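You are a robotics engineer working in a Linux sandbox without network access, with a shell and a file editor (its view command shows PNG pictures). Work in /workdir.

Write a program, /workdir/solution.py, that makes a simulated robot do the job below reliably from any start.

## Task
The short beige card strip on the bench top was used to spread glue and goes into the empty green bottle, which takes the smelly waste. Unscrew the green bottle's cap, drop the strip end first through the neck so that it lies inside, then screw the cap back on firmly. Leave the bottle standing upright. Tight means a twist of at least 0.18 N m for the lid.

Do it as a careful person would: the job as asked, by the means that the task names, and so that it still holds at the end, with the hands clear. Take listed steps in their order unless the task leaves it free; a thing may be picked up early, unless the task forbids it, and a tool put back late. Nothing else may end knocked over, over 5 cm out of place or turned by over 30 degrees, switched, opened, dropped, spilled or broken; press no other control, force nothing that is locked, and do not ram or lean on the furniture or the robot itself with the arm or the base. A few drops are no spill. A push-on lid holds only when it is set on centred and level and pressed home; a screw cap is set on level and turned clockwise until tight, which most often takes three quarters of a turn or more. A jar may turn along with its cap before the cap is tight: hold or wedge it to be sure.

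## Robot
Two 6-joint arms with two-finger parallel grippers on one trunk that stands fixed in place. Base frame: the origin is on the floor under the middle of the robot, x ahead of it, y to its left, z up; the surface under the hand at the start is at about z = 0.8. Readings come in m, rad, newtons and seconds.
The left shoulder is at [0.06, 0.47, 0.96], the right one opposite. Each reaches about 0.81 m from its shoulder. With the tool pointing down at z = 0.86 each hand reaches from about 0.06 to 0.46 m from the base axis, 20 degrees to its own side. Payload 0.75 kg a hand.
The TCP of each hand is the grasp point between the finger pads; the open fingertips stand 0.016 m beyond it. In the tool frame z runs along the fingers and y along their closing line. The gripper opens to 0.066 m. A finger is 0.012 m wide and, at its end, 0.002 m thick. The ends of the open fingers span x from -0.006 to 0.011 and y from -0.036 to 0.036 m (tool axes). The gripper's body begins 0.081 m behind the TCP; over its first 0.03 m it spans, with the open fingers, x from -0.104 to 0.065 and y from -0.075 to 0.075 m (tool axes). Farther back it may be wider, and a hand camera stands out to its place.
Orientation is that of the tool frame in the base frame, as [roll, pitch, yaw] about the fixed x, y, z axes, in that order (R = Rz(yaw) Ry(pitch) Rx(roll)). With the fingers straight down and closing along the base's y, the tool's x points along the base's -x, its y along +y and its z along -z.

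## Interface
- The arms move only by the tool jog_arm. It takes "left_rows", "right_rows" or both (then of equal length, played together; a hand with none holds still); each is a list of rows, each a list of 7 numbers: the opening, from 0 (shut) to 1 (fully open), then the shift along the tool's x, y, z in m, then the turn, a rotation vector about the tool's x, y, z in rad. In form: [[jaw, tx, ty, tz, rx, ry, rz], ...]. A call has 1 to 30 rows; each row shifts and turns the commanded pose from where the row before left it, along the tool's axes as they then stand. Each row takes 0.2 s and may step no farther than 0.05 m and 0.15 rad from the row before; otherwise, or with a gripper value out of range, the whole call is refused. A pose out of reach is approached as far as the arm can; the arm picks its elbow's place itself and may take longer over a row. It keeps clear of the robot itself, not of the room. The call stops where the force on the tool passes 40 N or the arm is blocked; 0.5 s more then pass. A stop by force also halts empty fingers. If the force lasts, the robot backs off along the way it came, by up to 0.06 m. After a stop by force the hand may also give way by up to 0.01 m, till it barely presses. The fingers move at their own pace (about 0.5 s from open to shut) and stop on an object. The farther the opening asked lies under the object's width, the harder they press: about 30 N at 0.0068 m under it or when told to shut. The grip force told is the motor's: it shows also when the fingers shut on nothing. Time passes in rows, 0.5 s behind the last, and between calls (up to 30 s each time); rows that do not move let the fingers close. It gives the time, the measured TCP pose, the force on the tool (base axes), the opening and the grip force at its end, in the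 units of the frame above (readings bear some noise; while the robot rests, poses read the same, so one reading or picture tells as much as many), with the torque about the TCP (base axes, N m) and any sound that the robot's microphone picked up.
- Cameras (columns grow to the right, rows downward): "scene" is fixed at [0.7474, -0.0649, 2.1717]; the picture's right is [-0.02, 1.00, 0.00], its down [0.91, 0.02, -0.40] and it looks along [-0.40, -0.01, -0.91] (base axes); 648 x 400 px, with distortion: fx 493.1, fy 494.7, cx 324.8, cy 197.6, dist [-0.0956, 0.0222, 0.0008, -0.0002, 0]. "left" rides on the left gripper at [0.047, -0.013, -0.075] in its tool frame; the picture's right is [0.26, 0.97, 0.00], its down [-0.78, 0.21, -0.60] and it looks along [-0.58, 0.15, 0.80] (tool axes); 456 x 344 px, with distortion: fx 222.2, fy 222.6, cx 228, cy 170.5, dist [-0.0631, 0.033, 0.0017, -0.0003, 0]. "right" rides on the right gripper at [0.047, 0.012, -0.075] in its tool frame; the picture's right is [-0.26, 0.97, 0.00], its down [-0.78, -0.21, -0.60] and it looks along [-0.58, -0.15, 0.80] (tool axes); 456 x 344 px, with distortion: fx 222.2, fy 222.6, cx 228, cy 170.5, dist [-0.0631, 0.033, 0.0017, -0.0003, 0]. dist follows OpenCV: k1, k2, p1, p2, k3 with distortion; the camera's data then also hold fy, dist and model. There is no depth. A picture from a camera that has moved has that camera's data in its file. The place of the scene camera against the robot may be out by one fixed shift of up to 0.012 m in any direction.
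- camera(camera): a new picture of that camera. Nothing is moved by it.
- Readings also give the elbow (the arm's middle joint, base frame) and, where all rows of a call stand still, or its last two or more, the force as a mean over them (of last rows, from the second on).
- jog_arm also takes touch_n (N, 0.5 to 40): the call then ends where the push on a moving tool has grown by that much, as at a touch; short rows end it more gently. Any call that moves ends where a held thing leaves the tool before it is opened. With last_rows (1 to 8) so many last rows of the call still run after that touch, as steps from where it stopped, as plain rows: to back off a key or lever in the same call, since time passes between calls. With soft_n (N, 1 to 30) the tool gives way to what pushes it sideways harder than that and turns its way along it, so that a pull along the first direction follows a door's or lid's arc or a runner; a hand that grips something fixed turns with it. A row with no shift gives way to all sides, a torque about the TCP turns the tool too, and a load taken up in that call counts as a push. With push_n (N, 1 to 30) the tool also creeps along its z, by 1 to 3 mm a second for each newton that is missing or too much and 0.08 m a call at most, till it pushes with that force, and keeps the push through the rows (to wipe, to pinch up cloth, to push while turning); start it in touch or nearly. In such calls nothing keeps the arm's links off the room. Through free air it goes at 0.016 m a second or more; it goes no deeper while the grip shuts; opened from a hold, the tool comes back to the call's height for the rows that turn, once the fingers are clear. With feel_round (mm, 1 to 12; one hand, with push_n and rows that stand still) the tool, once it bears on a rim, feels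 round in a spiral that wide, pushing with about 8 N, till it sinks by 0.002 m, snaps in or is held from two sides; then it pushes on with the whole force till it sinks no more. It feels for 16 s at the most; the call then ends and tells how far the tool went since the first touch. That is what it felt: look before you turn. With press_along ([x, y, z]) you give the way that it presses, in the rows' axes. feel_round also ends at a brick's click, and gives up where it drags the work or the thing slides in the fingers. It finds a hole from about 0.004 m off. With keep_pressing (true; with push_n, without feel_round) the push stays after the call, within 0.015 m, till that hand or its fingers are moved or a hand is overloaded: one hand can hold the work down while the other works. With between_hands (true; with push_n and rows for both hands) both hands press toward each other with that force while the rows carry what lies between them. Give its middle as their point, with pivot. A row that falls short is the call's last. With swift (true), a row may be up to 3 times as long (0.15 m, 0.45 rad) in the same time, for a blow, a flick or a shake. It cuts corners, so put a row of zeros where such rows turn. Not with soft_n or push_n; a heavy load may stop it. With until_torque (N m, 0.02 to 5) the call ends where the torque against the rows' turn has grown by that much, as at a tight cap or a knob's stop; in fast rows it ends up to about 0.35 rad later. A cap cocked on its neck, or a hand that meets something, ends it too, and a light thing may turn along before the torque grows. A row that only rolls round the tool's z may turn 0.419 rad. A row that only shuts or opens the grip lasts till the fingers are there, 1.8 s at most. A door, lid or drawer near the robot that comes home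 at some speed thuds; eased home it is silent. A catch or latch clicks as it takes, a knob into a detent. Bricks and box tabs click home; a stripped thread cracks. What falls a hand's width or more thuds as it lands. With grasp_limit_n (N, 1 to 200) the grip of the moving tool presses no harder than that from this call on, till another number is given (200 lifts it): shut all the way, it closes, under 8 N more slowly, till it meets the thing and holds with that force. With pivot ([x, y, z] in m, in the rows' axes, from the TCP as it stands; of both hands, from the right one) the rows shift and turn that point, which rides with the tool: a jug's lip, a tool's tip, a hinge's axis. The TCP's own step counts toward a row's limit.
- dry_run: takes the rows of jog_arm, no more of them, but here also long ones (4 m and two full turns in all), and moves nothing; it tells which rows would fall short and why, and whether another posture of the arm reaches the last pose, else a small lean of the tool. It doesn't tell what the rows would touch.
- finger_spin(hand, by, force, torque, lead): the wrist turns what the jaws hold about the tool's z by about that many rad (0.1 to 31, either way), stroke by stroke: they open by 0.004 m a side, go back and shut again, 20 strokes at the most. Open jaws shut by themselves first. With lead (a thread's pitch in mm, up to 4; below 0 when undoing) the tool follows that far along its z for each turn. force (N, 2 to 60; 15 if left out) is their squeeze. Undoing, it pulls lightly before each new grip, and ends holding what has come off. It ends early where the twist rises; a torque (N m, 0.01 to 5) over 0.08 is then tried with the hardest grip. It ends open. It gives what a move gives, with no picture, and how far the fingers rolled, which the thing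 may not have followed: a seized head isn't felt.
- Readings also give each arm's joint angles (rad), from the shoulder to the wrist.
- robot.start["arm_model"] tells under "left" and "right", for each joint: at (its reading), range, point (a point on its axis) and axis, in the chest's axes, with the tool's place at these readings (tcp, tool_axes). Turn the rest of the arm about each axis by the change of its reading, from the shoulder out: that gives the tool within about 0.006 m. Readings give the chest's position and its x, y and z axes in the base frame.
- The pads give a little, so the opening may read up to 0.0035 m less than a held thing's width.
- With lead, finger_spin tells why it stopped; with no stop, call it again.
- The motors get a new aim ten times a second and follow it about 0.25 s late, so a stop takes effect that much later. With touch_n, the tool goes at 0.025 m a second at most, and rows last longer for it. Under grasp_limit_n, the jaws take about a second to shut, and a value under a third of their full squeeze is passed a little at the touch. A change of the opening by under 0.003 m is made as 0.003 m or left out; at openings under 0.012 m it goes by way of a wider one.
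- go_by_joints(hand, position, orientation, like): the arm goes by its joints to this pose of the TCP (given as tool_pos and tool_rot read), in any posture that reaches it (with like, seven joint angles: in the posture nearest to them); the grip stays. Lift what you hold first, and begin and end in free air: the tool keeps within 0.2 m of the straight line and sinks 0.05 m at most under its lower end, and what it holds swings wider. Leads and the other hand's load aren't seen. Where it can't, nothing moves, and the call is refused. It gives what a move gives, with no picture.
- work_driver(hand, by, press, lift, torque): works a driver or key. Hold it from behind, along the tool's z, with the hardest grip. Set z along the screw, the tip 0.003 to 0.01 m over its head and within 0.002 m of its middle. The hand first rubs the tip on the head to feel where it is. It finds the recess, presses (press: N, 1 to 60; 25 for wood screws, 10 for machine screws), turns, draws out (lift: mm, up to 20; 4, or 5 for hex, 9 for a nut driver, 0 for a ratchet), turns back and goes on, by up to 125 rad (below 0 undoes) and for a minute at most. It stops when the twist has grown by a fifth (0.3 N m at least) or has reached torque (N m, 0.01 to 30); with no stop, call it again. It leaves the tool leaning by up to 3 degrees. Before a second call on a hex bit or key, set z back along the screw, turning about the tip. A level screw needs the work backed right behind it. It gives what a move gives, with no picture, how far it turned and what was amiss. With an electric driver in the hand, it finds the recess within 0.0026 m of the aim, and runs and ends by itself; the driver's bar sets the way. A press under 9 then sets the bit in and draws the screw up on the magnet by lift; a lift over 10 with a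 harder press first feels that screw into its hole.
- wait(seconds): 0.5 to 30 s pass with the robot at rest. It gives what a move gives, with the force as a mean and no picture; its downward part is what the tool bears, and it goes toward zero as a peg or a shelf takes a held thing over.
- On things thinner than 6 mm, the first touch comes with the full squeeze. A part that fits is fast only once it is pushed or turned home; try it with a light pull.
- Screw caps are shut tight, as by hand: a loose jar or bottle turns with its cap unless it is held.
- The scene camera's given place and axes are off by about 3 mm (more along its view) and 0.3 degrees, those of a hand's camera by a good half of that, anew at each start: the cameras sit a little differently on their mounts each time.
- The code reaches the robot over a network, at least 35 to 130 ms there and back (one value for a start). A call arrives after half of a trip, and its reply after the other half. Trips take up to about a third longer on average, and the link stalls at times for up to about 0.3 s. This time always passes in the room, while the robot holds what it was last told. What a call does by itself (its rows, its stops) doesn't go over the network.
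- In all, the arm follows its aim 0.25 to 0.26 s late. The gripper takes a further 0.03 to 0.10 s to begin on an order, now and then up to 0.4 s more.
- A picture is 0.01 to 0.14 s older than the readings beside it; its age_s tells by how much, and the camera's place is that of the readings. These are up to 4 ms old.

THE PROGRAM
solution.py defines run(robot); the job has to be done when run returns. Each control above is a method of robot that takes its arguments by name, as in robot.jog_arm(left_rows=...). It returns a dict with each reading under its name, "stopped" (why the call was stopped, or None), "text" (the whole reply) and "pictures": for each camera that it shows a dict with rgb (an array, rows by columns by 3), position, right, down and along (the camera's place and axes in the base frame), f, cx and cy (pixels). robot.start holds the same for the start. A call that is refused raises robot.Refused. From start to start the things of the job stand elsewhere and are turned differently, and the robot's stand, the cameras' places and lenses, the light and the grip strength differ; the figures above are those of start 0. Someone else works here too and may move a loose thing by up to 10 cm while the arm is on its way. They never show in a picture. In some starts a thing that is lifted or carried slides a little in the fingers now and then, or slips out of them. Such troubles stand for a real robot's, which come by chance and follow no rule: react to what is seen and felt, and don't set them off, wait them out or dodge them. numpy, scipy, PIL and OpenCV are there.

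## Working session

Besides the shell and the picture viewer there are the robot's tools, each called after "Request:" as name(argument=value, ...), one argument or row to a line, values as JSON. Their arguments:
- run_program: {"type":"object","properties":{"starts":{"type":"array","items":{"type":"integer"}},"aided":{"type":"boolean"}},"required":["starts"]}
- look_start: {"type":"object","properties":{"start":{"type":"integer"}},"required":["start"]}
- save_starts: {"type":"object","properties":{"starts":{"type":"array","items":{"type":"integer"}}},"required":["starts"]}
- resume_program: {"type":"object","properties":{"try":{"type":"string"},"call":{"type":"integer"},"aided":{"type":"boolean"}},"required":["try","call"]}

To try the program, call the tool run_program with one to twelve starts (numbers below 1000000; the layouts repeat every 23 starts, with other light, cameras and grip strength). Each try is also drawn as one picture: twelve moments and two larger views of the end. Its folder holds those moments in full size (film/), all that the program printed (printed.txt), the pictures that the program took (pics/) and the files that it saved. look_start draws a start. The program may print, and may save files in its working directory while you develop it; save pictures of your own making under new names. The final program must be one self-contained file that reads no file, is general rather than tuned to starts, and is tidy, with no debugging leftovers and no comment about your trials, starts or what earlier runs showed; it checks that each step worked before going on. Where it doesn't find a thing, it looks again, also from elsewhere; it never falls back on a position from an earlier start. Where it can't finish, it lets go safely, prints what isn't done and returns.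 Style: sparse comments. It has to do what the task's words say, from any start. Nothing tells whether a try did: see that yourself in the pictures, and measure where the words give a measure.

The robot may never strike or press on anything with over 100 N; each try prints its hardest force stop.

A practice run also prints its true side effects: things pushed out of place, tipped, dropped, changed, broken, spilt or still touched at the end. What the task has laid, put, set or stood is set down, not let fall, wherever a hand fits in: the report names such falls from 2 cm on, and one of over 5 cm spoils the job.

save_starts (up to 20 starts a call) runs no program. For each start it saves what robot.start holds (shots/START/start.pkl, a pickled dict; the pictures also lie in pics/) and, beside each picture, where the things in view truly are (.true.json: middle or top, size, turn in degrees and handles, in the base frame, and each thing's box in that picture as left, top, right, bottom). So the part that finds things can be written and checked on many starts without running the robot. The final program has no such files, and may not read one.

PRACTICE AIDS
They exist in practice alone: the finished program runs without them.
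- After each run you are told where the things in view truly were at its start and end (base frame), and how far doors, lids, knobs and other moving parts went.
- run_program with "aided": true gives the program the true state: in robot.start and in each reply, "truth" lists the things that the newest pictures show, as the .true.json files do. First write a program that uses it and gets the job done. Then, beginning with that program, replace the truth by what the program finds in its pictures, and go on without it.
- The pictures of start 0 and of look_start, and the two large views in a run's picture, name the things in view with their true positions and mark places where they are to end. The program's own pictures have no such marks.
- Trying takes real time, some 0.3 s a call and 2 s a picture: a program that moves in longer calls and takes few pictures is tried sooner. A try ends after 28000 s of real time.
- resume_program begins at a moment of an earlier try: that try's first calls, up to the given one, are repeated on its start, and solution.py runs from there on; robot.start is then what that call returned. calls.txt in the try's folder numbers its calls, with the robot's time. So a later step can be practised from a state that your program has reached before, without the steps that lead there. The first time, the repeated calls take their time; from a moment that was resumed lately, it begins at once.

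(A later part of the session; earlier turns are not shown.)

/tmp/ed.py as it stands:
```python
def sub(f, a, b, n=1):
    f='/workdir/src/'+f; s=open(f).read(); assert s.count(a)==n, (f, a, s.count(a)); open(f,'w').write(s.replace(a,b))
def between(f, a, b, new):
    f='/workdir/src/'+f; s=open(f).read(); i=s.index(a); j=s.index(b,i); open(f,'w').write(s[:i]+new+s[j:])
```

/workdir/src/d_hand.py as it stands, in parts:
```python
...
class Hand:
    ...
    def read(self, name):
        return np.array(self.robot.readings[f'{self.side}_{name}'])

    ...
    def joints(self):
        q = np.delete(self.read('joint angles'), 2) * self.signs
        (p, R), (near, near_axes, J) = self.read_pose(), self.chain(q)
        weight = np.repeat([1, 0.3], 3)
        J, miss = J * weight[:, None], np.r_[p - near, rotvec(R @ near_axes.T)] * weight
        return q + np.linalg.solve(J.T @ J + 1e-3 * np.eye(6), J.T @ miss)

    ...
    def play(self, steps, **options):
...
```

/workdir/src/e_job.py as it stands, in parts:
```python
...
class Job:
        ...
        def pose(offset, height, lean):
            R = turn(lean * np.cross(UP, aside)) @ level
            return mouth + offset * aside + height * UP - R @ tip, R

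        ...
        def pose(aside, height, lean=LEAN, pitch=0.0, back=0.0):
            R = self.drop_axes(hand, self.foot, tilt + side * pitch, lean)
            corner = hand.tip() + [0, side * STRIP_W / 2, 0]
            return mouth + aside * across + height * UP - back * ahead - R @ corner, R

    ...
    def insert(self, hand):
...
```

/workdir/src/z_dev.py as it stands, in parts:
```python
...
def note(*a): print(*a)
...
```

```bash
cd /workdir && sed -n 1000,1435p solution.py
```

```text
        heading = hand.heading(foot) + 0.25 * side
        return turn(side * lean * toward(heading)) @ tool_axes(heading, np.pi / 2 - tilt, np.pi)

    def can_drop(self, hand, foot, tilt):
        axes = (self.drop_axes(hand, foot, tilt, lean) for lean in (0, LEAN))
        return all(hand.solve(foot + (RIM + 0.06) * UP - R @ TIP, R) is not None for R in axes)

    def pinches(self):
        """The ways to pinch the strip, as (cost, plan, points that the hand takes up)."""
        middle, axis = self.strip
        for hand, end, skew, tilt in product((self.right, self.left), (1, -1), np.linspace(-0.75, 0.75, 11),
                                             (0.4, 0.52, 0.66, 0.8)):
            plan = Pinch(hand, end * axis, skew, tilt)
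            p, R = pinch_pose(plan, middle, axis)
            points = hand.sweep((p, p + 0.025 * UP - 0.05 * R[:, 2], p + 0.08 * UP), R)
            if points is None:
                continue
            cost = (skew / 0.4) ** 2 + ((tilt - 0.5) / 0.3) ** 2 + max(1.5 - self.from_clutter(points) / 0.01, 0) ** 2
            cost += 4 * (hand is self.left) + 3 * sum(norm(rotvec(R.T @ old)) < 0.2 for old in self.tried)
            yield cost, plan, points

    def plan(self, with_strip):
        """Where the bottle is to stand for both hands to work on it, and how to pinch the strip then."""
        spots = grid(np.arange(self.bench.front + 0.06, self.bench.back - 0.04, 0.02), np.arange(-0.1, 0.3, 0.02))
        spots = np.r_[[self.foot], spots.reshape(-1, 3)]
        reach = apart(spots, self.left.shoulder), apart(spots, self.right.shoulder)
        costs = 4 * apart(spots, self.foot) + (np.clip(reach[0] - 0.46, 0, 1) / 0.035) ** 2
        costs += (np.clip(reach[1] - 0.66, 0, 1) / 0.04) ** 2 + 1.5 * (np.arange(len(spots)) > 0)
        usable = (reach[0] < 0.505) & np.array([self.can_hold(spot) for spot in spots])
        for other in (self.cap, self.strip and self.strip[0]):
            if other is not None:
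                usable[1:] &= apart(spots[1:], other) > 0.08
        spots, costs = spots[usable], costs[usable]
        options = []
        if len(spots) and not with_strip:
            options.append((costs, None))
        elif len(spots):
            drops = cache(lambda hand, tilt: np.array([self.can_drop(hand, spot, tilt) for spot in spots]))
            for cost, plan, points in self.pinches():
                cramped = (1 - from_bottle(points, spots) / 0.04).clip(0) ** 2
                options.append((np.where(drops(plan.hand, plan.tilt), costs + cost + 12 * cramped, np.inf), plan))
        costs, plan = min(options, key=lambda option: option[0].min(), default=(np.array([np.inf]), None))
        if costs.min() > 25:
            raise Setback('the things are out of reach')
        return spots[costs.argmin()], plan

    # The bottle

    def reach_bottle(self):
        hand = self.right
        hand.grip(hand.WIDEST)
        for back, height, tilt in ((0.24, 0.24, 0.1), (0.16, 0.2, 0.5)):
            heading = hand.heading(self.foot)
            self.travel(hand, self.foot - back * toward(heading) + height * UP, tool_axes(heading, tilt))
            self.see_bottle(hand, level=True)
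        self.travel(hand, *self.side_grip(self.foot, 0.11), like=np.zeros(6))
        hand.way_out = -0.09 * toward(hand.heading(self.foot))
        for back in (0.075, 0.05, 0.027):
            self.see_bottle(hand)
            hand.settle(*self.side_grip(self.foot, back), within=0.0015)
        self.see_bottle(hand)
        hand.move(*self.side_grip(self.foot, -0.003), step=0.008)

    def hold_bottle(self):
        if self.right.way_out is None:
            self.reach_bottle()
        if self.right.grip(0) < 0.05:
            raise Setback('the fingers missed the bottle')
        self.home = self.foot if self.home is None else self.home

    def over_mouth(self, roll):
        """Brings the left hand, or the cap in it, over the bottle's mouth. Gives the mouth and the hand's axes."""
        hand = self.left
        heading = hand.heading(self.foot)
        R = tool_axes(heading, 0, roll)
        self.leave(hand)
        self.travel(hand, self.foot + 0.275 * UP, tool_axes(heading))
        self.see_bottle(hand, level=True)
        self.travel(hand, self.foot + 0.26 * UP, R)
        hand.way_out = 0.06 * UP
        mouth = self.see_bottle(hand, level=True)
        hand.settle(mouth + (0.012 * UP - R @ hand.tip() if hand.load else 0.03 * UP), R)
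        return self.see_bottle(hand), R

    def grip_cap(self, roll):
        hand = self.left
        hand.grip(0.05)
        mouth, R = self.over_mouth(roll)
        hand.settle(mouth + (CAP_TOP - RIM + CAP_GRIP) * UP, R)
        if not 0.022 < hand.grip(0) < 0.037:
            raise Setback('the fingers missed the top of the bottle')
        self.home = self.foot if self.home is None else self.home

    def bring(self, goal):
        """Carries the bottle to a place and sets it down."""
        if apart(self.foot, goal) < 0.012:
            return
        if self.can_hold(self.foot) and self.can_hold(goal):
            hand = self.right
            self.rest(self.left)
            self.hold_bottle()
        else:
            hand = self.left
            self.rest(self.right)
            self.grip_cap(0)
        hand.take(held_bottle(hand, self.foot, self.capped))
        hand.see_load(0.5)
        standing, (p, R) = hand.seat, hand.pose()
        swivel = turn((hand.heading(goal) - hand.heading(self.foot)) * UP)
        hand.way_out = swivel @ hand.way_out
        try:
            hand.move(p + LIFT * UP, R, step=0.004)
            hand.settle(p + LIFT * UP, R, within=0.002, tries=2)
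            hand.move(goal + swivel @ (p - self.foot) + LIFT * UP, swivel @ R, step=0.01)
        finally:
            self.stand(hand, (R @ standing[1])[:, 2], (p + R @ standing[0])[2])
        if norm(hand.seat[0] - standing[0]) > 0.008:
            raise Setback('the bottle slid in the fingers')
        if hand is self.left:
            self.rest(hand)

    def stand(self, hand, upright, floor):
        """Sets the held bottle down, turned upright about the wrist however it has slid, and opens the fingers."""
        def righting():
            return np.cross(hand.pose()[1] @ hand.seat[1][:, 2], upright)

        try:
            hand.see_load(0.5)
            for _ in range(4):
                (p, before), (foot, _) = hand.pose(), hand.seat
                R = turn(righting()) @ before
                p = (p + hand.TOOL * (R - before)[:, 2]) * LEVEL + (floor - R[2] @ foot) * UP
                if norm(righting()) > 0.03:
                    hand.settle(p + 0.008 * UP, R, within=0.002, tries=2)
                hand.touch_down(p, R)
                self.foot = on_bench(p + R @ foot)
                seen = hand.see_load(0.5)
                if not seen or norm(righting()) < 0.07:
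                    break
        finally:
            hand.load = None
            hand.grip(hand.WIDEST)

    # The cap

    def take_cap_off(self):
        hand = self.left
        self.hold_bottle()
        self.grip_cap(STROKE)
        self.tight = False
        if abs(hand.gap() - CAP_GAP) > 0.003:
            self.capped = False
            raise Lost('the cap is not in sight')
        hand.move(hand.pose()[0] + 0.002 * UP)
        stopped = hand.roll(-STROKE - hand.joints()[5], rise=0.004)
        if stopped:
            raise Setback(stopped)
        (p, R), low = hand.pose(), self.right.pose()[0]
        hand.move(p + 0.018 * UP, R, step=0.003)
        if (hand.pose()[0] - p - self.right.pose()[0] + low)[2] < 0.011 or hand.gap() < 0.025:
            raise Setback('the cap is still on')
        self.capped = False
        hand.take(held_cap())

    def fetch_cap(self):
        hand, R = self.left, tool_axes(0)
        hand.grip(0.055)
        self.travel(hand, self.cap + 0.15 * UP, R)
        hand.way_out = 0.08 * UP
        self.see_cap(level=True)
        hand.settle(self.cap + 0.045 * UP, R, within=0.002)
        hand.settle(self.see_cap() + CAP_GRIP * UP, R)
        hand.grip(0)
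        self.cap = None
        if not hand.take(held_cap()):
            raise Setback('the fingers missed the cap')
        hand.move(hand.pose()[0] + 0.015 * UP, step=0.005)
        if not hand.see_load(0.45):
            raise Setback('the cap sits badly in the fingers')

    def seat_cap(self):
        """Sets the cap on aslant, draws it till its low side hooks on the neck, and levels it under a light push."""
        hand, tip = self.left, self.left.tip()
        mouth, level = self.over_mouth(0.4 - STROKE)
        aside = level[:, 1]

        def pose(offset, height, lean):
            R = turn(lean * np.cross(UP, aside)) @ level
            return mouth + offset * aside + height * UP - R @ tip, R

        def height():
            p, R = hand.pose()
            return (p + R @ tip - mouth)[2]


        for _ in range(4):
            if not hand.see_load(0.45):
                raise Setback('the cap sits badly in the fingers')
            tip = tip if norm(hand.tip() - tip) < 0.004 else hand.tip()
            hand.move(*pose(0.005, 0.014, SLANT))
            hand.settle(*pose(0.005, 0.008, SLANT), tries=2)
            hand.move(*pose(0.005, -0.001, SLANT), step=0.002)
            downward = dict(push_n=2, press_along=list(-hand.pose()[1][2]))
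            hand.play([np.zeros(6)] * 4, **downward)
            landed = height()
            hand.line(*pose(-0.005, height(), SLANT), step=0.0015, **downward)
            hand.line(*pose(-0.003, height(), 0), step=0.0015, push_n=2)
            hand.roll(0.6, pace=0.1, push_n=3)
            if height() < max(landed - 0.004, -0.007) and hand.holds():
                self.capped, hand.load = True, None
                return mouth
            hand.move(hand.pose()[0] + 0.014 * UP, step=0.003)
            hand.move(*pose(0, 0.014, 0))
            mouth = self.see_bottle(hand)
        raise Setback('the cap does not go over the neck')

    def bears_twist(self):
        """Turns the cap on in small steps till the wrist, at rest, reads the full twist."""
        for _ in range(10):
            self.left.roll(0.015)
            if self.left.read('torque')[2] > TORQUE:
                return True
        return False

    def tighten(self, mouth):
        hand, turned = self.left, 0.0
        for _ in range(4):
            hand.grip(0.042)
            hand.roll(-STROKE - hand.joints()[5])
            hand.settle(mouth + 0.009 * UP, tool_axes(hand.heading(mouth), 0, -STROKE))
            if abs(hand.grip(0) - CAP_GAP) > 0.003:
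                raise Setback('the fingers missed the cap')
            hand.move(hand.pose()[0] - 0.002 * UP)
            begin = hand.joints()[5]
            stopped = hand.roll(STROKE - begin, rise=-0.004, pace=0.2, until_torque=TORQUE)
            turned += hand.joints()[5] - begin
            if stopped and self.bears_twist():
                if turned < 3.5:
                    raise Setback(f'the cap binds after only {np.degrees(turned):.0f} degrees')
                print(f'The cap bears {hand.read("torque")[2]:.2f} N m after {np.degrees(turned):.0f} degrees.')
                return
        raise Setback('the cap does not get tight')

    # The strip

    def pinch(self, plan):
        hand = plan.hand
        heading = hand.heading(self.strip[0])
        hand.grip(0.04)
        self.travel(hand, self.strip[0] - 0.17 * toward(heading) + 0.25 * UP, tool_axes(heading, 0.1))
        self.see_strip(hand, level=True)
        p, R = pinch_pose(plan, *self.strip)
        self.tried.append(R)
        self.travel(hand, p + 0.025 * UP - 0.05 * R[:, 2], R)
        hand.way_out = 0.08 * UP
        self.see_strip(hand, level=True)
        p, R = pinch_pose(plan, *self.strip)
        hand.settle(p + 0.02 * UP - 0.02 * R[:, 2], R, within=0.002)
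        self.see_strip(hand)
        p, R = pinch_pose(plan, *self.strip)
        hand.settle(p + 0.012 * UP, R)
        hand.touch_down(p, R)
        for _ in range(3):
            if hand.grip(0, 6) < STRIP_GAP + 0.0004:
                break
            hand.nudge(0.002 * UP)
        if hand.gap() > STRIP_GAP + 0.0004 or abs(plan.skew) > 0.35:
            hand.line(hand.pose()[0] + 0.002 * UP - 0.035 * unit(R[:, 2] * LEVEL), step=0.005)
            self.tried.pop()
            raise Setback('the strip lay askew in the fingers and was drawn nearer')
        if not hand.take(held_strip(plan)):
            raise Setback('the fingers missed the strip')
        hand.move(hand.pose()[0] + 0.02 * UP, step=0.005)
        self.leave(hand)
        if not hand.load:
            raise Setback('the strip slipped out of the fingers')
        self.tried.pop()

    def tip_over(self):
        """Finds the strip standing on an edge, and lays it flat by shutting the fingers from one side of it."""
        self.strip = upright_strip_in(next(self.overviews()), self.bench)
        if not self.strip:
            raise Lost('the card strip is not in sight')
        place, plan = self.plan(True)
        self.bring(place)
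        self.clear_hands()
        hand, (_, R) = plan.hand, pinch_pose(plan, *self.strip)
        p = self.strip[0] + 0.009 * UP + 0.017 * R[:, 1] - R @ TIP
        hand.grip(hand.WIDEST)
        self.travel(hand, p + 0.09 * UP, R)
        hand.way_out = 0.08 * UP
        hand.look(self.bench)
        hand.settle(p + 0.025 * UP, R, within=0.002)
        hand.settle(p, R, within=0.002)
        hand.grip(0, 6)

    def see_held_strip(self, hand):
        """Measures the strip's seat with its free end against the green of the bottle's shoulder."""
        for lean in (LEAN, LEAN / 3):
            R = self.drop_axes(hand, self.foot, hand.load.tilt, lean)
            sight = R @ (hand.tip() - hand.eye)
            hand.move(self.foot + 0.13 * UP + sight * (RIM - 0.11) / sight[2] - R @ hand.tip(), R)
            if hand.see_load(0.8) and self.can_drop(hand, self.foot, hand.load_tilt()):
                return
        raise Setback('the strip sits badly in the fingers')

    def thread(self, hand):
        """Hooks the strip's low corner into the mouth, leads it to the wall and straightens it. True if it went in."""
        side, tilt = np.sign(hand.shoulder[1]), hand.load_tilt()
        ahead = unit(self.drop_axes(hand, self.foot, tilt)[:, 2] * LEVEL)
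        across = side * np.cross(ahead, UP)

        def pose(aside, height, lean=LEAN, pitch=0.0, back=0.0):
            R = self.drop_axes(hand, self.foot, tilt + side * pitch, lean)
            corner = hand.tip() + [0, side * STRIP_W / 2, 0]
            return mouth + aside * across + height * UP - back * ahead - R @ corner, R

        mouth = self.foot + RIM * UP
        hand.settle(*pose(0.004, 0.015, back=0.07), within=0.002)
        mouth = self.see_bottle(hand, height_doubt=0.01)
        hand.move(*pose(0.004, 0.018))
        again = self.see_bottle(hand, height_doubt=0.01)
        if apart(again, mouth) > 0.008:
            return False
        mouth = (mouth + again) / 2
        hand.settle(*pose(0.004, 0.005))
        hooking = (0.004, -0.004), (0.0105, -0.007)
        straightening = (0.0115, -0.01, LEAN / 2), (0.012, -0.014, 0), (0.009, -0.019, 0, TOPPLE)
        for ways in (hooking, straightening):
            tip = hand.tip()
            for way in ways:
                hand.move(*pose(*way), step=0.003, gently=True)
                if hand.pose()[0][2] > pose(*way)[0][2] + 0.005:
                    return False
            seen = hand.see_load(0.7)
            slid = hand.seat[1].T @ (hand.tip() - tip)
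            if not seen or slid[2] < -0.003 or norm(slid[:2]) > 0.004:
                return False
        return True

    def insert(self, hand):
        R = self.drop_axes(hand, self.foot, hand.load.tilt, LEAN)
        ahead = unit(self.drop_axes(hand, self.foot, hand.load.tilt)[:, 2] * LEVEL)
        self.travel(hand, self.foot + (RIM + 0.034) * UP - 0.11 * ahead - R @ hand.tip(), R)
        hand.way_out = 0.06 * UP - 0.02 * ahead
        for _ in range(3):
            self.see_bottle(hand, level=True)
            self.see_held_strip(hand)
            if self.thread(hand):
                hand.grip(0.04)
                self.landed, hand.load = 'thud' in str(self.robot.readings.get('heard')), None
                self.leave(hand)
                return
            hand.move(hand.pose()[0] + 0.035 * UP, step=0.006)
            hand.move(self.foot + (RIM + 0.034) * UP - 0.11 * ahead - R @ hand.tip(), R)
        raise Setback('the strip does not go into the neck')

    # The steps of the job

    def unscrew(self):
        self.refresh()
        if self.capped:
            self.find_strip()
            self.bring(self.plan(True)[0])
            self.take_cap_off()
        self.clear_hands()
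        if self.cap is None:
            raise Setback('the cap slipped out of the fingers')

    def drop_strip(self):
        self.refresh()
        try:
            self.find_strip()
        except Lost:
            if self.strip_inside():
                return
            if self.landed:
                print('The strip is out of sight, but it was let go in the neck and heard to land.')
                return
            self.tip_over()
            raise Setback('the strip stood on an edge')
        self.landed = False
        place, plan = self.plan(True)
        self.bring(place)
        self.leave(self.right)
        if plan.hand is self.left:
            self.rest(self.right)
        self.pinch(plan)
        self.strip = None
        self.insert(plan.hand)
        if not self.strip_inside():
            raise Setback('the strip is not seen in the bottle')

    def screw_on(self):
        self.refresh()
        self.bring(self.plan(False)[0])
        if self.capped:
            self.take_cap_off()
        else:
            self.hold_bottle()
            self.fetch_cap()
        self.tighten(self.seat_cap())
        self.tight = True
        self.leave(self.left)

    def put_back(self):
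        self.refresh()
        self.bring(self.home)
        self.find_bottle()
        if apart(self.foot, self.home) > 0.04:
            raise Setback('the bottle is not in its place')

    def attempt(self, step):
        """Runs a step till it works or a thing is lost. Tells whether it worked."""
        for _ in range(TRIES):
            try:
                step()
                return True
            except (Setback, np.linalg.LinAlgError, cv2.error) as setback:
                print(f'Setback in {step.__name__}: {setback}')
                self.upset = True
                if isinstance(setback, Lost):
                    break
        return False


def run(robot):
    job = Job(robot)
    inside = job.attempt(job.unscrew) and job.attempt(job.drop_strip)
    closed = job.tight or job.attempt(job.screw_on)
    standing = job.home is None or job.attempt(job.put_back)
    clear = job.attempt(job.clear_hands)
    undone = [text for done, text in (
        (inside, 'the strip is not known to be in the bottle'), (closed, 'the cap is not on tight'),
        (standing, 'the bottle is not known to stand in its place'), (clear, 'the hands are not clear')) if not done]
    print('Not done: ' + '; '.join(undone) if undone else 'Done: the strip is in the bottle and the cap is on tight.')
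```

```bash
cd /workdir/src && grep -n "#D" *.py | head -40; grep -n -A6 "def height" e_job.py; grep -n -A8 "def roll" d_hand.py
```

```text
b_bench.py:114:        self.score = np.corrcoef(a[core], b[core])[0, 1]  #D
c_see.py:78:    view.dbg = dict(uv=uv, good=(np.abs(offset - J @ step) < 1.2) & (height > 6), res=offset - J @ step, X=(points - p) @ R, out=outward, height=height, J=J, offset=offset, slope=slope @ R)  #D
c_see.py:215:    note('strip', [(round(a, 1), b.round(4), round(np.degrees(bearing(c)))) for a, (b, c) in sorted(found, key=lambda f: f[0])[:2]])  #D
c_see.py:227:        note('streak', core.sum(), round(length, 3), round(hue[core].max(), 3), round(wood[around].mean(), 2), place[0].round(3), round(np.degrees(bearing(place[1]))))  #D
c_see.py:240:    note('inside', morph(card & (apart(points, mouth) < 0.008), cv2.MORPH_OPEN, 2).sum(), np.round([np.median(v[card]) for v in (red, green, blue)], 2))  #D
d_hand.py:130:        if bench and not found: note('level failed', getattr(bench, 'score', 0))  #D
d_hand.py:171:        quality = best  #D
d_hand.py:172:        o, A = load.seats[0]; note('held', load.name, (A.T @ (R.T @ (origin - p) - o) * 1e3).round(1), np.degrees(rotvec((R @ A).T @ axes)).round(1), round(quality, 2), round(fits[0][2], 2), sum(f[2] > quality - 0.05 for f in fits))  #D
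d_hand.py:173:        keep('load', p=view.p, R=view.R, hidden=view.hidden, pose=(p, R), name=load.name, origin=origin, axes=axes, seats=load.seats, tilt=load.tilt, tip=load.tip)  #D
d_hand.py:186:            note(self.side, 'level REJECT', (miss[:3] * 1e3).round(1), np.degrees(miss[3:]).round(1), miss @ np.linalg.solve(spread, miss))  #D
d_hand.py:193:        note(self.side, 'level innov', (miss[:3] * 1e3).round(1), np.degrees(miss[3:]).round(1), 'chi %.0f' % (miss @ np.linalg.solve(spread, miss)), np.degrees(self.offsets).round(1), (self.shift * 1e3).round(1))  #D
d_hand.py:201:                note('STOP', reply['stopped'][:150])  #D
d_hand.py:231:        a, A, _ = self.chain(q + self.offsets); b, B = self.pose()  #D
d_hand.py:232:        note(' ', self.side[0], 't%.0f' % self.robot.readings['time'], b.round(4), 'err', ((b - a - self.shift) * 1e3).round(1), np.degrees(rotvec(B @ A.T)).round(1), 'F', self.read('wrist_force'), 'gap', self.read('finger_gap'), 'q', self.joints().round(1))  #D
d_hand.py:274:        note('  nudge', shift.round(4), self.pose()[0].round(4), self.read('wrist_force'))  #D
d_hand.py:292:        note(' ', self.side[0], 'roll t%.0f' % self.robot.readings['time'], self.pose()[0].round(4), self.joints()[5].round(2), 'F', self.read('wrist_force'), self.read('torque'), 'gap', self.read('finger_gap'))  #D
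d_hand.py:298:        note(' ', self.side[0], 'grip', gap, self.read('finger_gap'), self.read('gripper_force'), self.pose()[0].round(4))  #D
e_job.py:87:        note('  room', np.round([room(r) for r in routes], 3))  #D
e_job.py:162:            note('scene bottle', foot.round(4), round(cover, 2))  #D
e_job.py:180:            note('scene cap', place.round(4), round(cover, 2))  #D
e_job.py:198:        cover = _  #D
e_job.py:201:        note('bottle', near.round(4), round(cover, 2), foot.round(4), (foot + RIM * axes[:, 2]).round(4), np.degrees(rotvec(axes)).round(1), np.round([f[2] for f in fits], 2), hasattr(view, 'dbg') and len(view.dbg['uv']))  #D
e_job.py:202:        keep('bottle', p=view.p, R=view.R, hidden=view.hidden, foot=foot, axes=axes, capped=self.capped, side=hand.side, before=self.foot, pose=hand.pose())  #D
e_job.py:234:        cover = _  #D
e_job.py:236:        note('loose cap', near.round(4), round(cover, 2), top.round(4), round(quality, 2))  #D
e_job.py:237:        keep('cap', p=view.p, R=view.R, hidden=view.hidden, top=top)  #D
e_job.py:297:        note('plan', costs.min().round(1), plan and (plan.hand.side, plan.along.round(2), round(plan.skew, 2), plan.tilt), self.foot.round(3), len(spots) and spots[costs.argmin()].round(3))  #D
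e_job.py:393:                note('STAND', seen, np.degrees(righting()).round(1), show())  #D
e_job.py:416:        note('lift', hand.pose()[0] - p, self.right.pose()[0] - low, hand.gap())  #D
e_job.py:452:        def tell(tag):  #D
e_job.py:453:            p, R = hand.pose(); c = p + R @ tip - mouth  #D
e_job.py:454:            note('AT', tag, np.round(np.array([c @ np.cross(aside, UP), c @ aside, c[2]]) * 1e3, 1), hand.read('wrist_force'))  #D
e_job.py:466:            tell('landed')  #D
e_job.py:468:            tell('slid')  #D
e_job.py:470:            tell('level')  #D
e_job.py:472:            tell('turned')  #D
e_job.py:502:                note('TURNED', np.degrees(turned).round(), hand.read('torque'), self.right.read('torque'), show())  #D
e_job.py:588:        note('MOUTH', np.round(np.array([(again - mouth) @ across, (again - mouth)[2], (again - mouth) @ ahead]) * 1e3, 1))  #D
e_job.py:599:                p, R = hand.pose(); c = p + R @ (tip + [0, side * STRIP_W / 2, 0]) - mouth; note('CORNER', way, np.round(np.array([c @ across, c[2], c @ ahead]) * 1e3, 1), show())  #D
e_job.py:604:            note('TIP moved', (slid * 1e3).round(1))  #D
448:        def height():
449-            p, R = hand.pose()
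450-            return (p + R @ tip - mouth)[2]
451-
452-        def tell(tag):  #D
453-            p, R = hand.pose(); c = p + R @ tip - mouth  #D
454-            note('AT', tag, np.round(np.array([c @ np.cross(aside, UP), c @ aside, c[2]]) * 1e3, 1), hand.read('wrist_force'))  #D
289:    def roll(self, angle, rise=0.0, pace=0.3, **options):
290-        n = int(abs(angle) / pace) + 1
291-        stopped = self.play([[0, 0, -rise / n, 0, 0, angle / n]] * n + [np.zeros(6)] * 2, **options)
292-        note(' ', self.side[0], 'roll t%.0f' % self.robot.readings['time'], self.pose()[0].round(4), self.joints()[5].round(2), 'F', self.read('wrist_force'), self.read('torque'), 'gap', self.read('finger_gap'))  #D
293-        return stopped
294-
295-    def grip(self, gap, force=200):
296-        self.opening = min(gap / self.WIDEST, 1.0)
297-        self.play([np.zeros(6)] * (4 if force > 30 else 10), grasp_limit_n=force)
```

```bash
cd /workdir/src && sed -n 448,460p e_job.py && python3 - <<'E'
import sys; sys.path.insert(0,'/tmp')
from ed import *
sub('d_hand.py',"""        stopped = self.play([[0, 0, -rise / n, 0, 0, angle / n]] * n + [np.zeros(6)] * 2, **options)
        note(' ', self.side[0], 'roll t%.0f' % self.robot.readings['time'], self.pose()[0].round(4), self.joints()[5].round(2), 'F', self.read('wrist_force'), self.read('torque'), 'gap', self.read('finger_gap'))  #D
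        return stopped
""","""        return self.play([[0, 0, -rise / n, 0, 0, angle / n]] * n + [np.zeros(6)] * 2, **options)
""")
sub('e_job.py',"""            return (p + R @ tip - mouth)[2]

        def tell(tag):  #D""","""            return (p + R @ tip - mouth)[2]
        def tell(tag):  #D""")
E
./mk.sh e_job final; grep -n -B3 -A3 "for _ in range(4):" /workdir/solution.py | sed -n 10,24p; cp /workdir/solution.py /tmp/solution_048_final.py; ./mk.sh e_job; cat /tmp/t44.py; cat /tmp/t43.py; cat /tmp/t37.py
```

```text
        def height():
            p, R = hand.pose()
            return (p + R @ tip - mouth)[2]

        def tell(tag):  #D
            p, R = hand.pose(); c = p + R @ tip - mouth  #D
            note('AT', tag, np.round(np.array([c @ np.cross(aside, UP), c @ aside, c[2]]) * 1e3, 1), hand.read('wrist_force'))  #D

        for _ in range(4):
            if not hand.see_load(0.45):
                raise Setback('the cap sits badly in the fingers')
            tip = tip if norm(hand.tip() - tip) < 0.004 else hand.tip()
            hand.move(*pose(0.005, 0.014, SLANT))
1191-            return (p + R @ tip - mouth)[2]
1192-
1193:        for _ in range(4):
1194-            if not hand.see_load(0.45):
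1195-                raise Setback('the cap sits badly in the fingers')
1196-            tip = tip if norm(hand.tip() - tip) < 0.004 else hand.tip()
--
1221-
1222-    def tighten(self, mouth):
1223-        hand, turned = self.left, 0.0
1224:        for _ in range(4):
1225-            hand.grip(0.042)
1226-            hand.roll(-STROKE - hand.joints()[5])
1227-            hand.settle(mouth + 0.009 * UP, tool_axes(hand.heading(mouth), 0, -STROKE))
import sys,glob,re,numpy as np
rows=[]
for f in sorted(sum([glob.glob('/workdir/runs/%s_*/out.txt'%a) for a in sys.argv[1:]],[])):
    cur=[]
    for l in open(f,errors='ignore'):
        m=re.match(r'CORNER \(([^)]*)\) \[([^\]]*)\] tle \[([^\]]*)\] \S+ (\S+) rip \[([^\]]*)\]',l)
        if m:
            w=eval('('+m[1]+')'); c=np.array(m[2].split(),float); b=eval(m[3]); s=eval(m[5]); lean=w[2] if len(w)>2 else 0.5
            z=(s[2]-1.003)*1e3-25*np.cos(lean)-9*np.sin(lean)
            if w[0]==0.004: cur=[]; rows.append((f[14:-8],cur))
            cur.append((c[1],z,int(m[4])))
for n,c in rows: print(n,' | '.join('%5.1f %5.1f %d'%x for x in c))
for k in range(5):
    a=np.array([c[k] for n,c in rows if len(c)>k]); print(k,a.mean(0).round(1),a.std(0).round(1),a.min(0).round(1),a.max(0).round(1))
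import sys,glob,json,cv2,numpy as np
ims=[]
for d in sorted(glob.glob('/workdir/runs/'+sys.argv[1]+'_*')):
    best=None
    for f in sorted(glob.glob(d+'/pics/*_left.json')):
        j=json.load(open(f)); p=np.array(j['position'])
        if 1.10<p[2]<1.14 and j['down'][2]<0.9: 
            im=cv2.imread(f[:-4]+'png'); R=np.array([j['right'],j['down'],j['along']]); q=R@np.array([0,0,-1.0])
            if q[2]<0.3: continue
            u,v=int(j['cx']+j['f']*q[0]/q[2]),int(j['cy']+j['f']*q[1]/q[2])
            pad=cv2.copyMakeBorder(im,200,200,200,200,0)
            if not(0<u<456 and 0<v<344): continue
            c=pad[v+130:v+270,u+130:u+270].astype(float); g=((c[...,1]-c[...,0]/2-c[...,2]/2)>20).mean()
            if best is None or g>best[0]: best=(g,c.astype(np.uint8),f)
    im=cv2.resize(best[1],(300,300),interpolation=cv2.INTER_CUBIC); cv2.putText(im,d.split('start')[-1]+' '+best[2][-13:-10],(4,18),0,0.6,(0,255,255),2); ims.append(im)
while len(ims)%4: ims.append(ims[0]*0)
cv2.imwrite('/tmp/m.png',np.vstack([np.hstack(ims[i:i+4]) for i in range(0,len(ims),4)]))
import sys,glob; sys.path.insert(0,'/workdir/src')
from dv import *
for d in sorted(glob.glob('/workdir/runs/'+sys.argv[1]+'_*')):
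    log=load(d.split('/')[-1]); seq=[]
    for i,(n,k,o) in enumerate(log):
        T={t['name']:t for t in o.get('truth',[])}
        s,b=T.get('card strip'),T.get('thinner bottle')
        if s and b and 0.803<s['centre'][2]<0.85 and np.hypot(s['centre'][0]-b['centre'][0],s['centre'][1]-b['centre'][1])<0.028:
            v=(round((s['centre'][0]-b['centre'][0])*1e3),round((s['centre'][1]-b['centre'][1])*1e3),s['centre'][2],s['tilt'])
            if not seq or abs(seq[-1][1][3]-v[3])>3: seq.append((i,v))
    print(d[-12:],len(log),seq[:6])
```

Request:
run_program(
  starts=[128,129,130,131,132,133,134,135,136,137,138,500012],
  aided=true,
)

```text
start 128: the program ran to its end; ended at 480 s after 230 calls; force stops 0; side effects: none; picture: runs/048_start128/film.png
truly, at the start (base frame, m): thinner bottle middle [0.464, 0.296, 0.901], turned 153.0 degrees; card strip middle [0.472, -0.073, 0.801], turned -43.0 degrees; lid middle [0.464, 0.296, 0.998], turned 153.0 degrees; lasting margin middle [0.571, -0.298, 0.9], its own corners [[0.64, -0.27, 0.887], [0.522, -0.269, 0.914], [0.522, -0.322, 0.914], [0.64, -0.337, 0.887]], 44% lying open; bench stove knob middle [0.55, 0.408, 0.858], turned to 0.0 degrees (shut 0.0, open 150.0)
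truly, at the end (base frame, m): thinner bottle middle [0.468, 0.296, 0.901], turned 154.0 degrees; lid middle [0.468, 0.296, 0.999], turned 160.0 degrees; bench stove knob middle [0.55, 0.408, 0.858], turned to 0.0 degrees (shut 0.0, open 150.0); lasting margin middle [0.571, -0.298, 0.9], its own corners [[0.64, -0.27, 0.887], [0.522, -0.269, 0.914], [0.522, -0.322, 0.914], [0.64, -0.337, 0.887]], 44% lying open
truly, parts that move: bench stove knob turns from 0 (shut) to 150 (open) degrees: 0 at the start, 0 to 0 on the way, 0 at the end; pincer handle turns from 0 (shut) to 42 (open) degrees: 10 at the start, 10 to 10 on the way, 10 at the end
SOUND heard: thud
 Setback in drop_strip: the strip is not seen in the bottle
 TURNED 241.0 [ 0.01 -0.14  0.37] [ 0.39 -0.25 -0.29] tle [0.356, 0.12, 0.902] 128 1 lid [0.356, 0.118, 0.999] 133 1
 Done: the strip is in the bottle and the cap is on tight.

start 129: the program ran to its end; ended at 379 s after 189 calls; force stops 0; side effects: none; picture: runs/048_start129/film.png
truly, at the start (base frame, m): thinner bottle middle [0.464, 0.057, 0.901], turned 140.0 degrees; card strip middle [0.453, -0.122, 0.801], turned -49.0 degrees; lid middle [0.464, 0.057, 0.998], turned 140.0 degrees; lasting margin middle [0.571, -0.348, 0.9], its own corners [[0.64, -0.32, 0.887], [0.522, -0.319, 0.914], [0.522, -0.372, 0.914], [0.64, -0.387, 0.887]], 44% lying open
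truly, at the end (base frame, m): thinner bottle middle [0.468, 0.059, 0.901], turned 137.0 degrees; lasting margin middle [0.571, -0.348, 0.9], its own corners [[0.64, -0.32, 0.887], [0.522, -0.319, 0.914], [0.522, -0.372, 0.914], [0.64, -0.387, 0.887]], 44% lying open; lasting margin middle [0.571, -0.202, 0.901], its own corners [[0.64, -0.163, 0.887], [0.522, -0.178, 0.915], [0.522, -0.231, 0.916], [0.64, -0.23, 0.887]], 49% lying open
truly, parts that move: bench stove knob turns from 0 (shut) to 150 (open) degrees: 0 at the start, 0 to 0 on the way, 0 at the end; pincer handle turns from 0 (shut) to 42 (open) degrees: 10 at the start, 10 to 10 on the way, 10 at the end
SOUND heard: thud
 TURNED 287.0 [-0.12  0.06  0.36] [-0.09  0.   -0.22] tle [0.362, 0.123, 0.902] 148 0 rip [0.377, 0.126, 0.829] -113 79 lid [0.361, 0.123, 0.999] 143 0
 Done: the strip is in the bottle and the cap is on tight.

start 130: the program ran to its end; ended at 424 s after 214 calls; force stops 0; side effects: none; picture: runs/048_start130/film.png
truly, at the start (base frame, m): thinner bottle middle [0.348, 0.21, 0.901], turned 55.0 degrees; card strip middle [0.461, -0.115, 0.801], turned -105.0 degrees; lid middle [0.348, 0.21, 0.998], turned 55.0 degrees; lasting margin middle [0.571, -0.348, 0.9], its own corners [[0.64, -0.32, 0.887], [0.522, -0.319, 0.914], [0.522, -0.372, 0.914], [0.64, -0.387, 0.887]], 44% lying open; bench stove knob middle [0.55, 0.358, 0.858], turned to 0.0 degrees (shut 0.0, open 150.0)
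truly, at the end (base frame, m): thinner bottle middle [0.344, 0.21, 0.901], turned 53.0 degrees; lid middle [0.344, 0.21, 0.999], turned 59.0 degrees; lasting margin middle [0.571, -0.348, 0.9], its own corners [[0.64, -0.32, 0.887], [0.522, -0.319, 0.914], [0.522, -0.372, 0.914], [0.64, -0.387, 0.887]], 44% lying open; bench stove knob middle [0.55, 0.358, 0.858], turned to 0.0 degrees (shut 0.0, open 150.0)
truly, parts that move: bench stove knob turns from 0 (shut) to 150 (open) degrees: 0 at the start, 0 to 0 on the way, 0 at the end; pincer handle turns from 0 (shut) to 42 (open) degrees: 10 at the start, 10 to 10 on the way, 10 at the end
SOUND heard: thud
 Setback in drop_strip: the strip is not seen in the bottle
 TURNED 240.0 [-0.13 -0.28  0.31] [-0.1   0.   -0.23] tle [0.322, 0.137, 0.902] 52 0 lid [0.322, 0.137, 0.999] 58 0
 Done: the strip is in the bottle and the cap is on tight.

start 131: the program ran to its end; ended at 494 s after 238 calls; force stops 0; side effects: none; picture: runs/048_start131/film.png
truly, at the start (base frame, m): thinner bottle middle [0.441, 0.25, 0.901], turned -148.0 degrees; card strip middle [0.366, -0.08, 0.801], turned -92.0 degrees; lid middle [0.441, 0.25, 0.998], turned -148.0 degrees; lasting margin middle [0.571, -0.348, 0.9], its own corners [[0.64, -0.32, 0.887], [0.522, -0.319, 0.914], [0.522, -0.372, 0.914], [0.64, -0.387, 0.887]], 44% lying open
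truly, at the end (base frame, m): thinner bottle middle [0.443, 0.254, 0.901], turned -149.0 degrees; lid middle [0.443, 0.254, 0.999], turned -134.0 degrees; lasting margin middle [0.571, -0.348, 0.9], its own corners [[0.64, -0.32, 0.887], [0.522, -0.319, 0.914], [0.522, -0.372, 0.914], [0.64, -0.387, 0.887]], 44% lying open; bench stove knob middle [0.55, 0.358, 0.858], turned to 0.0 degrees (shut 0.0, open 150.0); lasting margin middle [0.571, -0.202, 0.901], its own corners [[0.64, -0.163, 0.887], [0.522, -0.178, 0.915], [0.522, -0.231, 0.916], [0.64, -0.23, 0.887]], 49% lying open
truly, parts that move: bench stove knob turns from 0 (shut) to 150 (open) degrees: 0 at the start, 0 to 0 on the way, 0 at the end; pincer handle turns from 0 (shut) to 42 (open) degrees: 10 at the start, 10 to 10 on the way, 10 at the end
SOUND heard: thud
 Setback in drop_strip: the strip is not seen in the bottle
 TURNED 272.0 [-0.26 -0.33  0.34] [ 0.23 -0.23 -0.31] tle [0.361, 0.125, 0.902] -168 0 lid [0.361, 0.125, 0.999] -153 0
 Done: the strip is in the bottle and the cap is on tight.

start 132: the program ran to its end; ended at 458 s after 241 calls; force stops 0; side effects: none; picture: runs/048_start132/film.png
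truly, at the start (base frame, m): thinner bottle middle [0.402, 0.26, 0.901], turned -12.0 degrees; card strip middle [0.436, 0.084, 0.801], turned 111.0 degrees; lid middle [0.402, 0.26, 0.998], turned -12.0 degrees; lasting margin middle [0.571, -0.348, 0.9], its own corners [[0.64, -0.32, 0.887], [0.522, -0.319, 0.914], [0.522, -0.372, 0.914], [0.64, -0.387, 0.887]], 44% lying open; bench stove knob middle [0.55, 0.358, 0.858], turned to 0.0 degrees (shut 0.0, open 150.0)
truly, at the end (base frame, m): thinner bottle middle [0.4, 0.263, 0.901], turned -14.0 degrees; lid middle [0.4, 0.263, 0.999], turned -8.0 degrees; lasting margin middle [0.571, -0.348, 0.9], its own corners [[0.64, -0.32, 0.887], [0.522, -0.319, 0.914], [0.522, -0.372, 0.914], [0.64, -0.387, 0.887]], 44% lying open; bench stove knob middle [0.55, 0.358, 0.858], turned to 0.0 degrees (shut 0.0, open 150.0)
truly, parts that move: bench stove knob turns from 0 (shut) to 150 (open) degrees: 0 at the start, 0 to 0 on the way, 0 at the end; pincer handle turns from 0 (shut) to 42 (open) degrees: 10 at the start, 10 to 10 on the way, 10 at the end
Setback in drop_strip: the strip lay askew in the fingers and was drawn nearer
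 SOUND heard: thud
 TURNED 240.0 [0.33 0.37 0.41] [ 0.4  -0.26 -0.31] tle [0.326, 0.141, 0.902] -34 1 rip [0.327, 0.139, 0.812] -102 14 lid [0.327, 0.142, 0.999] -28 1
 Done: the strip is in the bottle and the cap is on tight.

start 133: the program ran to its end; ended at 420 s after 205 calls; force stops 0; side effects: none; picture: runs/048_start133/film.png
truly, at the start (base frame, m): thinner bottle middle [0.39, 0.116, 0.901], turned -130.0 degrees; card strip middle [0.492, -0.026, 0.801], turned -97.0 degrees; lid middle [0.39, 0.116, 0.998], turned -130.0 degrees; lasting margin middle [0.571, -0.348, 0.9], its own corners [[0.64, -0.32, 0.887], [0.522, -0.319, 0.914], [0.522, -0.372, 0.914], [0.64, -0.387, 0.887]], 44% lying open
truly, at the end (base frame, m): thinner bottle middle [0.39, 0.118, 0.901], turned -126.0 degrees; lid middle [0.39, 0.118, 0.999], turned -126.0 degrees; lasting margin middle [0.571, -0.348, 0.9], its own corners [[0.64, -0.32, 0.887], [0.522, -0.319, 0.914], [0.522, -0.372, 0.914], [0.64, -0.387, 0.887]], 44% lying open; bench stove knob middle [0.55, 0.358, 0.858], turned to 0.0 degrees (shut 0.0, open 150.0)
truly, parts that move: bench stove knob turns from 0 (shut) to 150 (open) degrees: 0 at the start, 0 to 0 on the way, 0 at the end
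Setback in drop_strip: the strip lay askew in the fingers and was drawn nearer
 Setback in drop_strip: the strip lay askew in the fingers and was drawn nearer
 SOUND heard: thud
 TURNED 240.0 [-0.25 -0.34  0.33] [-0.49  0.14 -0.25] tle [0.39, 0.118, 0.903] -126 0 rip [0.39, 0.118, 0.813] -154 165 lid [0.389, 0.118, 1.0] -126 0
 Done: the strip is in the bottle and the cap is on tight.

start 134: the program ran to its end; ended at 401 s after 199 calls; force stops 0; side effects: none; picture: runs/048_start134/film.png
truly, at the start (base frame, m): thinner bottle middle [0.421, 0.093, 0.901], turned -141.0 degrees; card strip middle [0.378, -0.14, 0.801], turned 89.0 degrees; lid middle [0.421, 0.093, 0.998], turned -141.0 degrees; lasting margin middle [0.571, -0.348, 0.9], its own corners [[0.64, -0.32, 0.887], [0.522, -0.319, 0.914], [0.522, -0.372, 0.914], [0.64, -0.387, 0.887]], 44% lying open
truly, at the end (base frame, m): thinner bottle middle [0.424, 0.091, 0.901], turned -140.0 degrees; lasting margin middle [0.571, -0.348, 0.9], its own corners [[0.64, -0.32, 0.887], [0.522, -0.319, 0.914], [0.522, -0.372, 0.914], [0.64, -0.387, 0.887]], 44% lying open; bench stove knob middle [0.55, 0.358, 0.858], turned to 0.0 degrees (shut 0.0, open 150.0); lid middle [0.424, 0.091, 0.998], turned -137.0 degrees; lasting margin middle [0.571, -0.202, 0.901], its own corners [[0.64, -0.163, 0.887], [0.522, -0.178, 0.915], [0.522, -0.231, 0.916], [0.64, -0.23, 0.887]], 49% lying open
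truly, parts that move: bench stove knob turns from 0 (shut) to 150 (open) degrees: 0 at the start, 0 to 0 on the way, 0 at the end; pincer handle turns from 0 (shut) to 42 (open) degrees: 10 at the start, 10 to 10 on the way, 10 at the end
Setback in drop_strip: the strip is not where it was
 SOUND heard: thud
 TURNED 239.0 [0.32 0.37 0.42] [ 0.26 -0.23 -0.3 ] tle [0.358, 0.123, 0.902] -134 1 rip [0.357, 0.122, 0.812] 159 14 lid [0.359, 0.124, 0.999] -130 1
 Done: the strip is in the bottle and the cap is on tight.

start 135: the program ran to its end; ended at 390 s after 194 calls; force stops 0; side effects: none; picture: runs/048_start135/film.png
truly, at the start (base frame, m): thinner bottle middle [0.471, 0.146, 0.901], turned -148.0 degrees; card strip middle [0.502, -0.016, 0.801], turned -27.0 degrees; lid middle [0.471, 0.146, 0.998], turned -148.0 degrees; lasting margin middle [0.571, -0.348, 0.9], its own corners [[0.64, -0.32, 0.887], [0.522, -0.319, 0.914], [0.522, -0.372, 0.914], [0.64, -0.387, 0.887]], 44% lying open
truly, at the end (base frame, m): thinner bottle middle [0.473, 0.148, 0.901], turned -148.0 degrees; lid middle [0.473, 0.148, 0.999], turned -139.0 degrees; lasting margin middle [0.571, -0.348, 0.9], its own corners [[0.64, -0.32, 0.887], [0.522, -0.319, 0.914], [0.522, -0.372, 0.914], [0.64, -0.387, 0.887]], 44% lying open; bench stove knob middle [0.55, 0.358, 0.858], turned to 0.0 degrees (shut 0.0, open 150.0)
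truly, parts that move: bench stove knob turns from 0 (shut) to 150 (open) degrees: 0 at the start, 0 to 0 on the way, 0 at the end; pincer handle turns from 0 (shut) to 42 (open) degrees: 10 at the start, 10 to 10 on the way, 10 at the end
SOUND heard: thud
 TURNED 266.0 [ 0.25 -0.12  0.4 ] [ 0.09 -0.17 -0.26] tle [0.343, 0.123, 0.902] -140 0 rip [0.342, 0.123, 0.81] 115 169 lid [0.343, 0.123, 0.999] -131 0
 Done: the strip is in the bottle and the cap is on tight.

start 136: the program ran to its end; ended at 392 s after 198 calls; force stops 1, the hardest at 40 N; side effects: none; picture: runs/048_start136/film.png
truly, at the start (base frame, m): thinner bottle middle [0.453, 0.206, 0.901], turned 93.0 degrees; card strip middle [0.459, 0.11, 0.801], turned 124.0 degrees; lid middle [0.453, 0.206, 0.998], turned 93.0 degrees; lasting margin middle [0.571, -0.298, 0.9], its own corners [[0.64, -0.27, 0.887], [0.522, -0.269, 0.914], [0.522, -0.322, 0.914], [0.64, -0.337, 0.887]], 44% lying open; bench stove knob middle [0.55, 0.408, 0.858], turned to 0.0 degrees (shut 0.0, open 150.0)
truly, at the end (base frame, m): thinner bottle middle [0.458, 0.208, 0.901], turned 61.0 degrees; lid middle [0.458, 0.208, 0.999], turned 63.0 degrees; bench stove knob middle [0.55, 0.408, 0.858], turned to 0.0 degrees (shut 0.0, open 150.0); lasting margin middle [0.571, -0.298, 0.9], its own corners [[0.64, -0.27, 0.887], [0.522, -0.269, 0.914], [0.522, -0.322, 0.914], [0.64, -0.337, 0.887]], 44% lying open
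truly, parts that move: bench stove knob turns from 0 (shut) to 150 (open) degrees: 0 at the start, 0 to 0 on the way, 0 at the end
SOUND heard: thud
 TURNED 239.0 [0.3  0.17 0.4 ] [-0.39  0.11 -0.24] tle [0.296, 0.077, 0.902] 68 1 rip [0.296, 0.076, 0.811] 113 170 lid [0.296, 0.078, 0.999] 70 1
 Done: the strip is in the bottle and the cap is on tight.

start 137: the program ran to its end; ended at 420 s after 207 calls; force stops 0; side effects: none; picture: runs/048_start137/film.png
truly, at the start (base frame, m): thinner bottle middle [0.468, 0.12, 0.901], turned -60.0 degrees; card strip middle [0.37, 0.045, 0.801], turned 90.0 degrees; lid middle [0.468, 0.12, 0.998], turned -60.0 degrees; lasting margin middle [0.571, -0.348, 0.9], its own corners [[0.64, -0.32, 0.887], [0.522, -0.319, 0.914], [0.522, -0.372, 0.914], [0.64, -0.387, 0.887]], 44% lying open
truly, at the end (base frame, m): thinner bottle middle [0.469, 0.123, 0.901], turned -59.0 degrees; lasting margin middle [0.571, -0.348, 0.9], its own corners [[0.64, -0.32, 0.887], [0.522, -0.319, 0.914], [0.522, -0.372, 0.914], [0.64, -0.387, 0.887]], 44% lying open; bench stove knob middle [0.55, 0.358, 0.858], turned to 0.0 degrees (shut 0.0, open 150.0); lid middle [0.469, 0.123, 0.999], turned -47.0 degrees
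truly, parts that move: bench stove knob turns from 0 (shut) to 150 (open) degrees: 0 at the start, 0 to 0 on the way, 0 at the end; pincer handle turns from 0 (shut) to 42 (open) degrees: 10 at the start, 10 to 10 on the way, 10 at the end
Setback in drop_strip: the fingers missed the strip
 SOUND heard: thud
 TURNED 240.0 [-0.26 -0.42  0.38] [-0.01  0.01 -0.26] tle [0.319, 0.142, 0.902] -47 1 rip [0.334, 0.143, 0.83] -132 73 lid [0.318, 0.143, 0.999] -36 1
 Done: the strip is in the bottle and the cap is on tight.

start 138: the program ran to its end; ended at 390 s after 198 calls; force stops 0; side effects: none; picture: runs/048_start138/film.png
truly, at the start (base frame, m): thinner bottle middle [0.35, 0.147, 0.901], turned -172.0 degrees; card strip middle [0.423, 0.043, 0.801], turned 174.0 degrees; lid middle [0.35, 0.147, 0.998], turned -173.0 degrees; lasting margin middle [0.521, -0.348, 0.9], its own corners [[0.59, -0.32, 0.887], [0.472, -0.319, 0.914], [0.472, -0.372, 0.914], [0.59, -0.387, 0.887]], 44% lying open; bench stove knob middle [0.5, 0.358, 0.858], turned to 0.0 degrees (shut 0.0, open 150.0); lasting margin middle [0.521, -0.202, 0.901], its own corners [[0.59, -0.163, 0.887], [0.472, -0.178, 0.915], [0.472, -0.231, 0.916], [0.59, -0.23, 0.887]], 49% lying open; shoe on its last middle [0.59, -0.349, 0.853], turned 180.0 degrees; pincer handle middle [0.58, -0.485, 0.809], turned to 10.0 degrees (shut 0.0, open 42.0)
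truly, at the end (base frame, m): thinner bottle middle [0.355, 0.144, 0.901], turned -168.0 degrees; lid middle [0.355, 0.144, 0.999], turned -171.0 degrees; lasting margin middle [0.521, -0.348, 0.9], its own corners [[0.59, -0.32, 0.887], [0.472, -0.319, 0.914], [0.472, -0.372, 0.914], [0.59, -0.387, 0.887]], 44% lying open; bench stove knob middle [0.5, 0.358, 0.858], turned to 0.0 degrees (shut 0.0, open 150.0); lasting margin middle [0.521, -0.202, 0.901], its own corners [[0.59, -0.163, 0.887], [0.472, -0.178, 0.915], [0.472, -0.231, 0.916], [0.59, -0.23, 0.887]], 49% lying open; shoe on its last middle [0.59, -0.349, 0.853], turned 180.0 degrees; pincer handle middle [0.58, -0.485, 0.809], turned to 10.0 degrees (shut 0.0, open 42.0); pincers middle [0.578, -0.506, 0.809], turned 9.0 degrees
truly, parts that move: bench stove knob turns from 0 (shut) to 150 (open) degrees: 0 at the start, 0 to 0 on the way, 0 at the end; pincer handle turns from 0 (shut) to 42 (open) degrees: 10 at the start, 10 to 10 on the way, 10 at the end
SOUND heard: thud
 TURNED 239.0 [0.18 0.08 0.32] [-0.35  0.01 -0.22] tle [0.25, 0.158, 0.902] -159 0 rip [0.249, 0.159, 0.812] -137 165 lid [0.25, 0.158, 0.999] -162 0
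 Done: the strip is in the bottle and the cap is on tight.

start 500012: the program ran to its end; ended at 382 s after 193 calls; force stops 0; side effects: none; picture: runs/048_start500012/film.png
truly, at the start (base frame, m): thinner bottle middle [0.348, 0.21, 0.901], turned 55.0 degrees; card strip middle [0.461, -0.115, 0.801], turned -105.0 degrees; lid middle [0.348, 0.21, 0.998], turned 55.0 degrees; lasting margin middle [0.571, -0.348, 0.9], its own corners [[0.64, -0.32, 0.887], [0.522, -0.319, 0.914], [0.522, -0.372, 0.914], [0.64, -0.387, 0.887]], 44% lying open; bench stove knob middle [0.55, 0.358, 0.858], turned to 0.0 degrees (shut 0.0, open 150.0)
truly, at the end (base frame, m): thinner bottle middle [0.35, 0.212, 0.901], turned 59.0 degrees; lid middle [0.35, 0.212, 0.999], turned 77.0 degrees; lasting margin middle [0.571, -0.348, 0.9], its own corners [[0.64, -0.32, 0.887], [0.522, -0.319, 0.914], [0.522, -0.372, 0.914], [0.64, -0.387, 0.887]], 44% lying open; bench stove knob middle [0.55, 0.358, 0.858], turned to 0.0 degrees (shut 0.0, open 150.0)
truly, parts that move: bench stove knob turns from 0 (shut) to 150 (open) degrees: 0 at the start, 0 to 0 on the way, 0 at the end; pincer handle turns from 0 (shut) to 42 (open) degrees: 10 at the start, 10 to 10 on the way, 10 at the end
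SOUND heard: thud
 TURNED 240.0 [-0.07  0.03  0.35] [-0.07 -0.14 -0.24] tle [0.319, 0.137, 0.902] 59 0 rip [0.319, 0.137, 0.81] 14 11 lid [0.318, 0.138, 0.999] 77 0
 Done: the strip is in the bottle and the cap is on tight.
```

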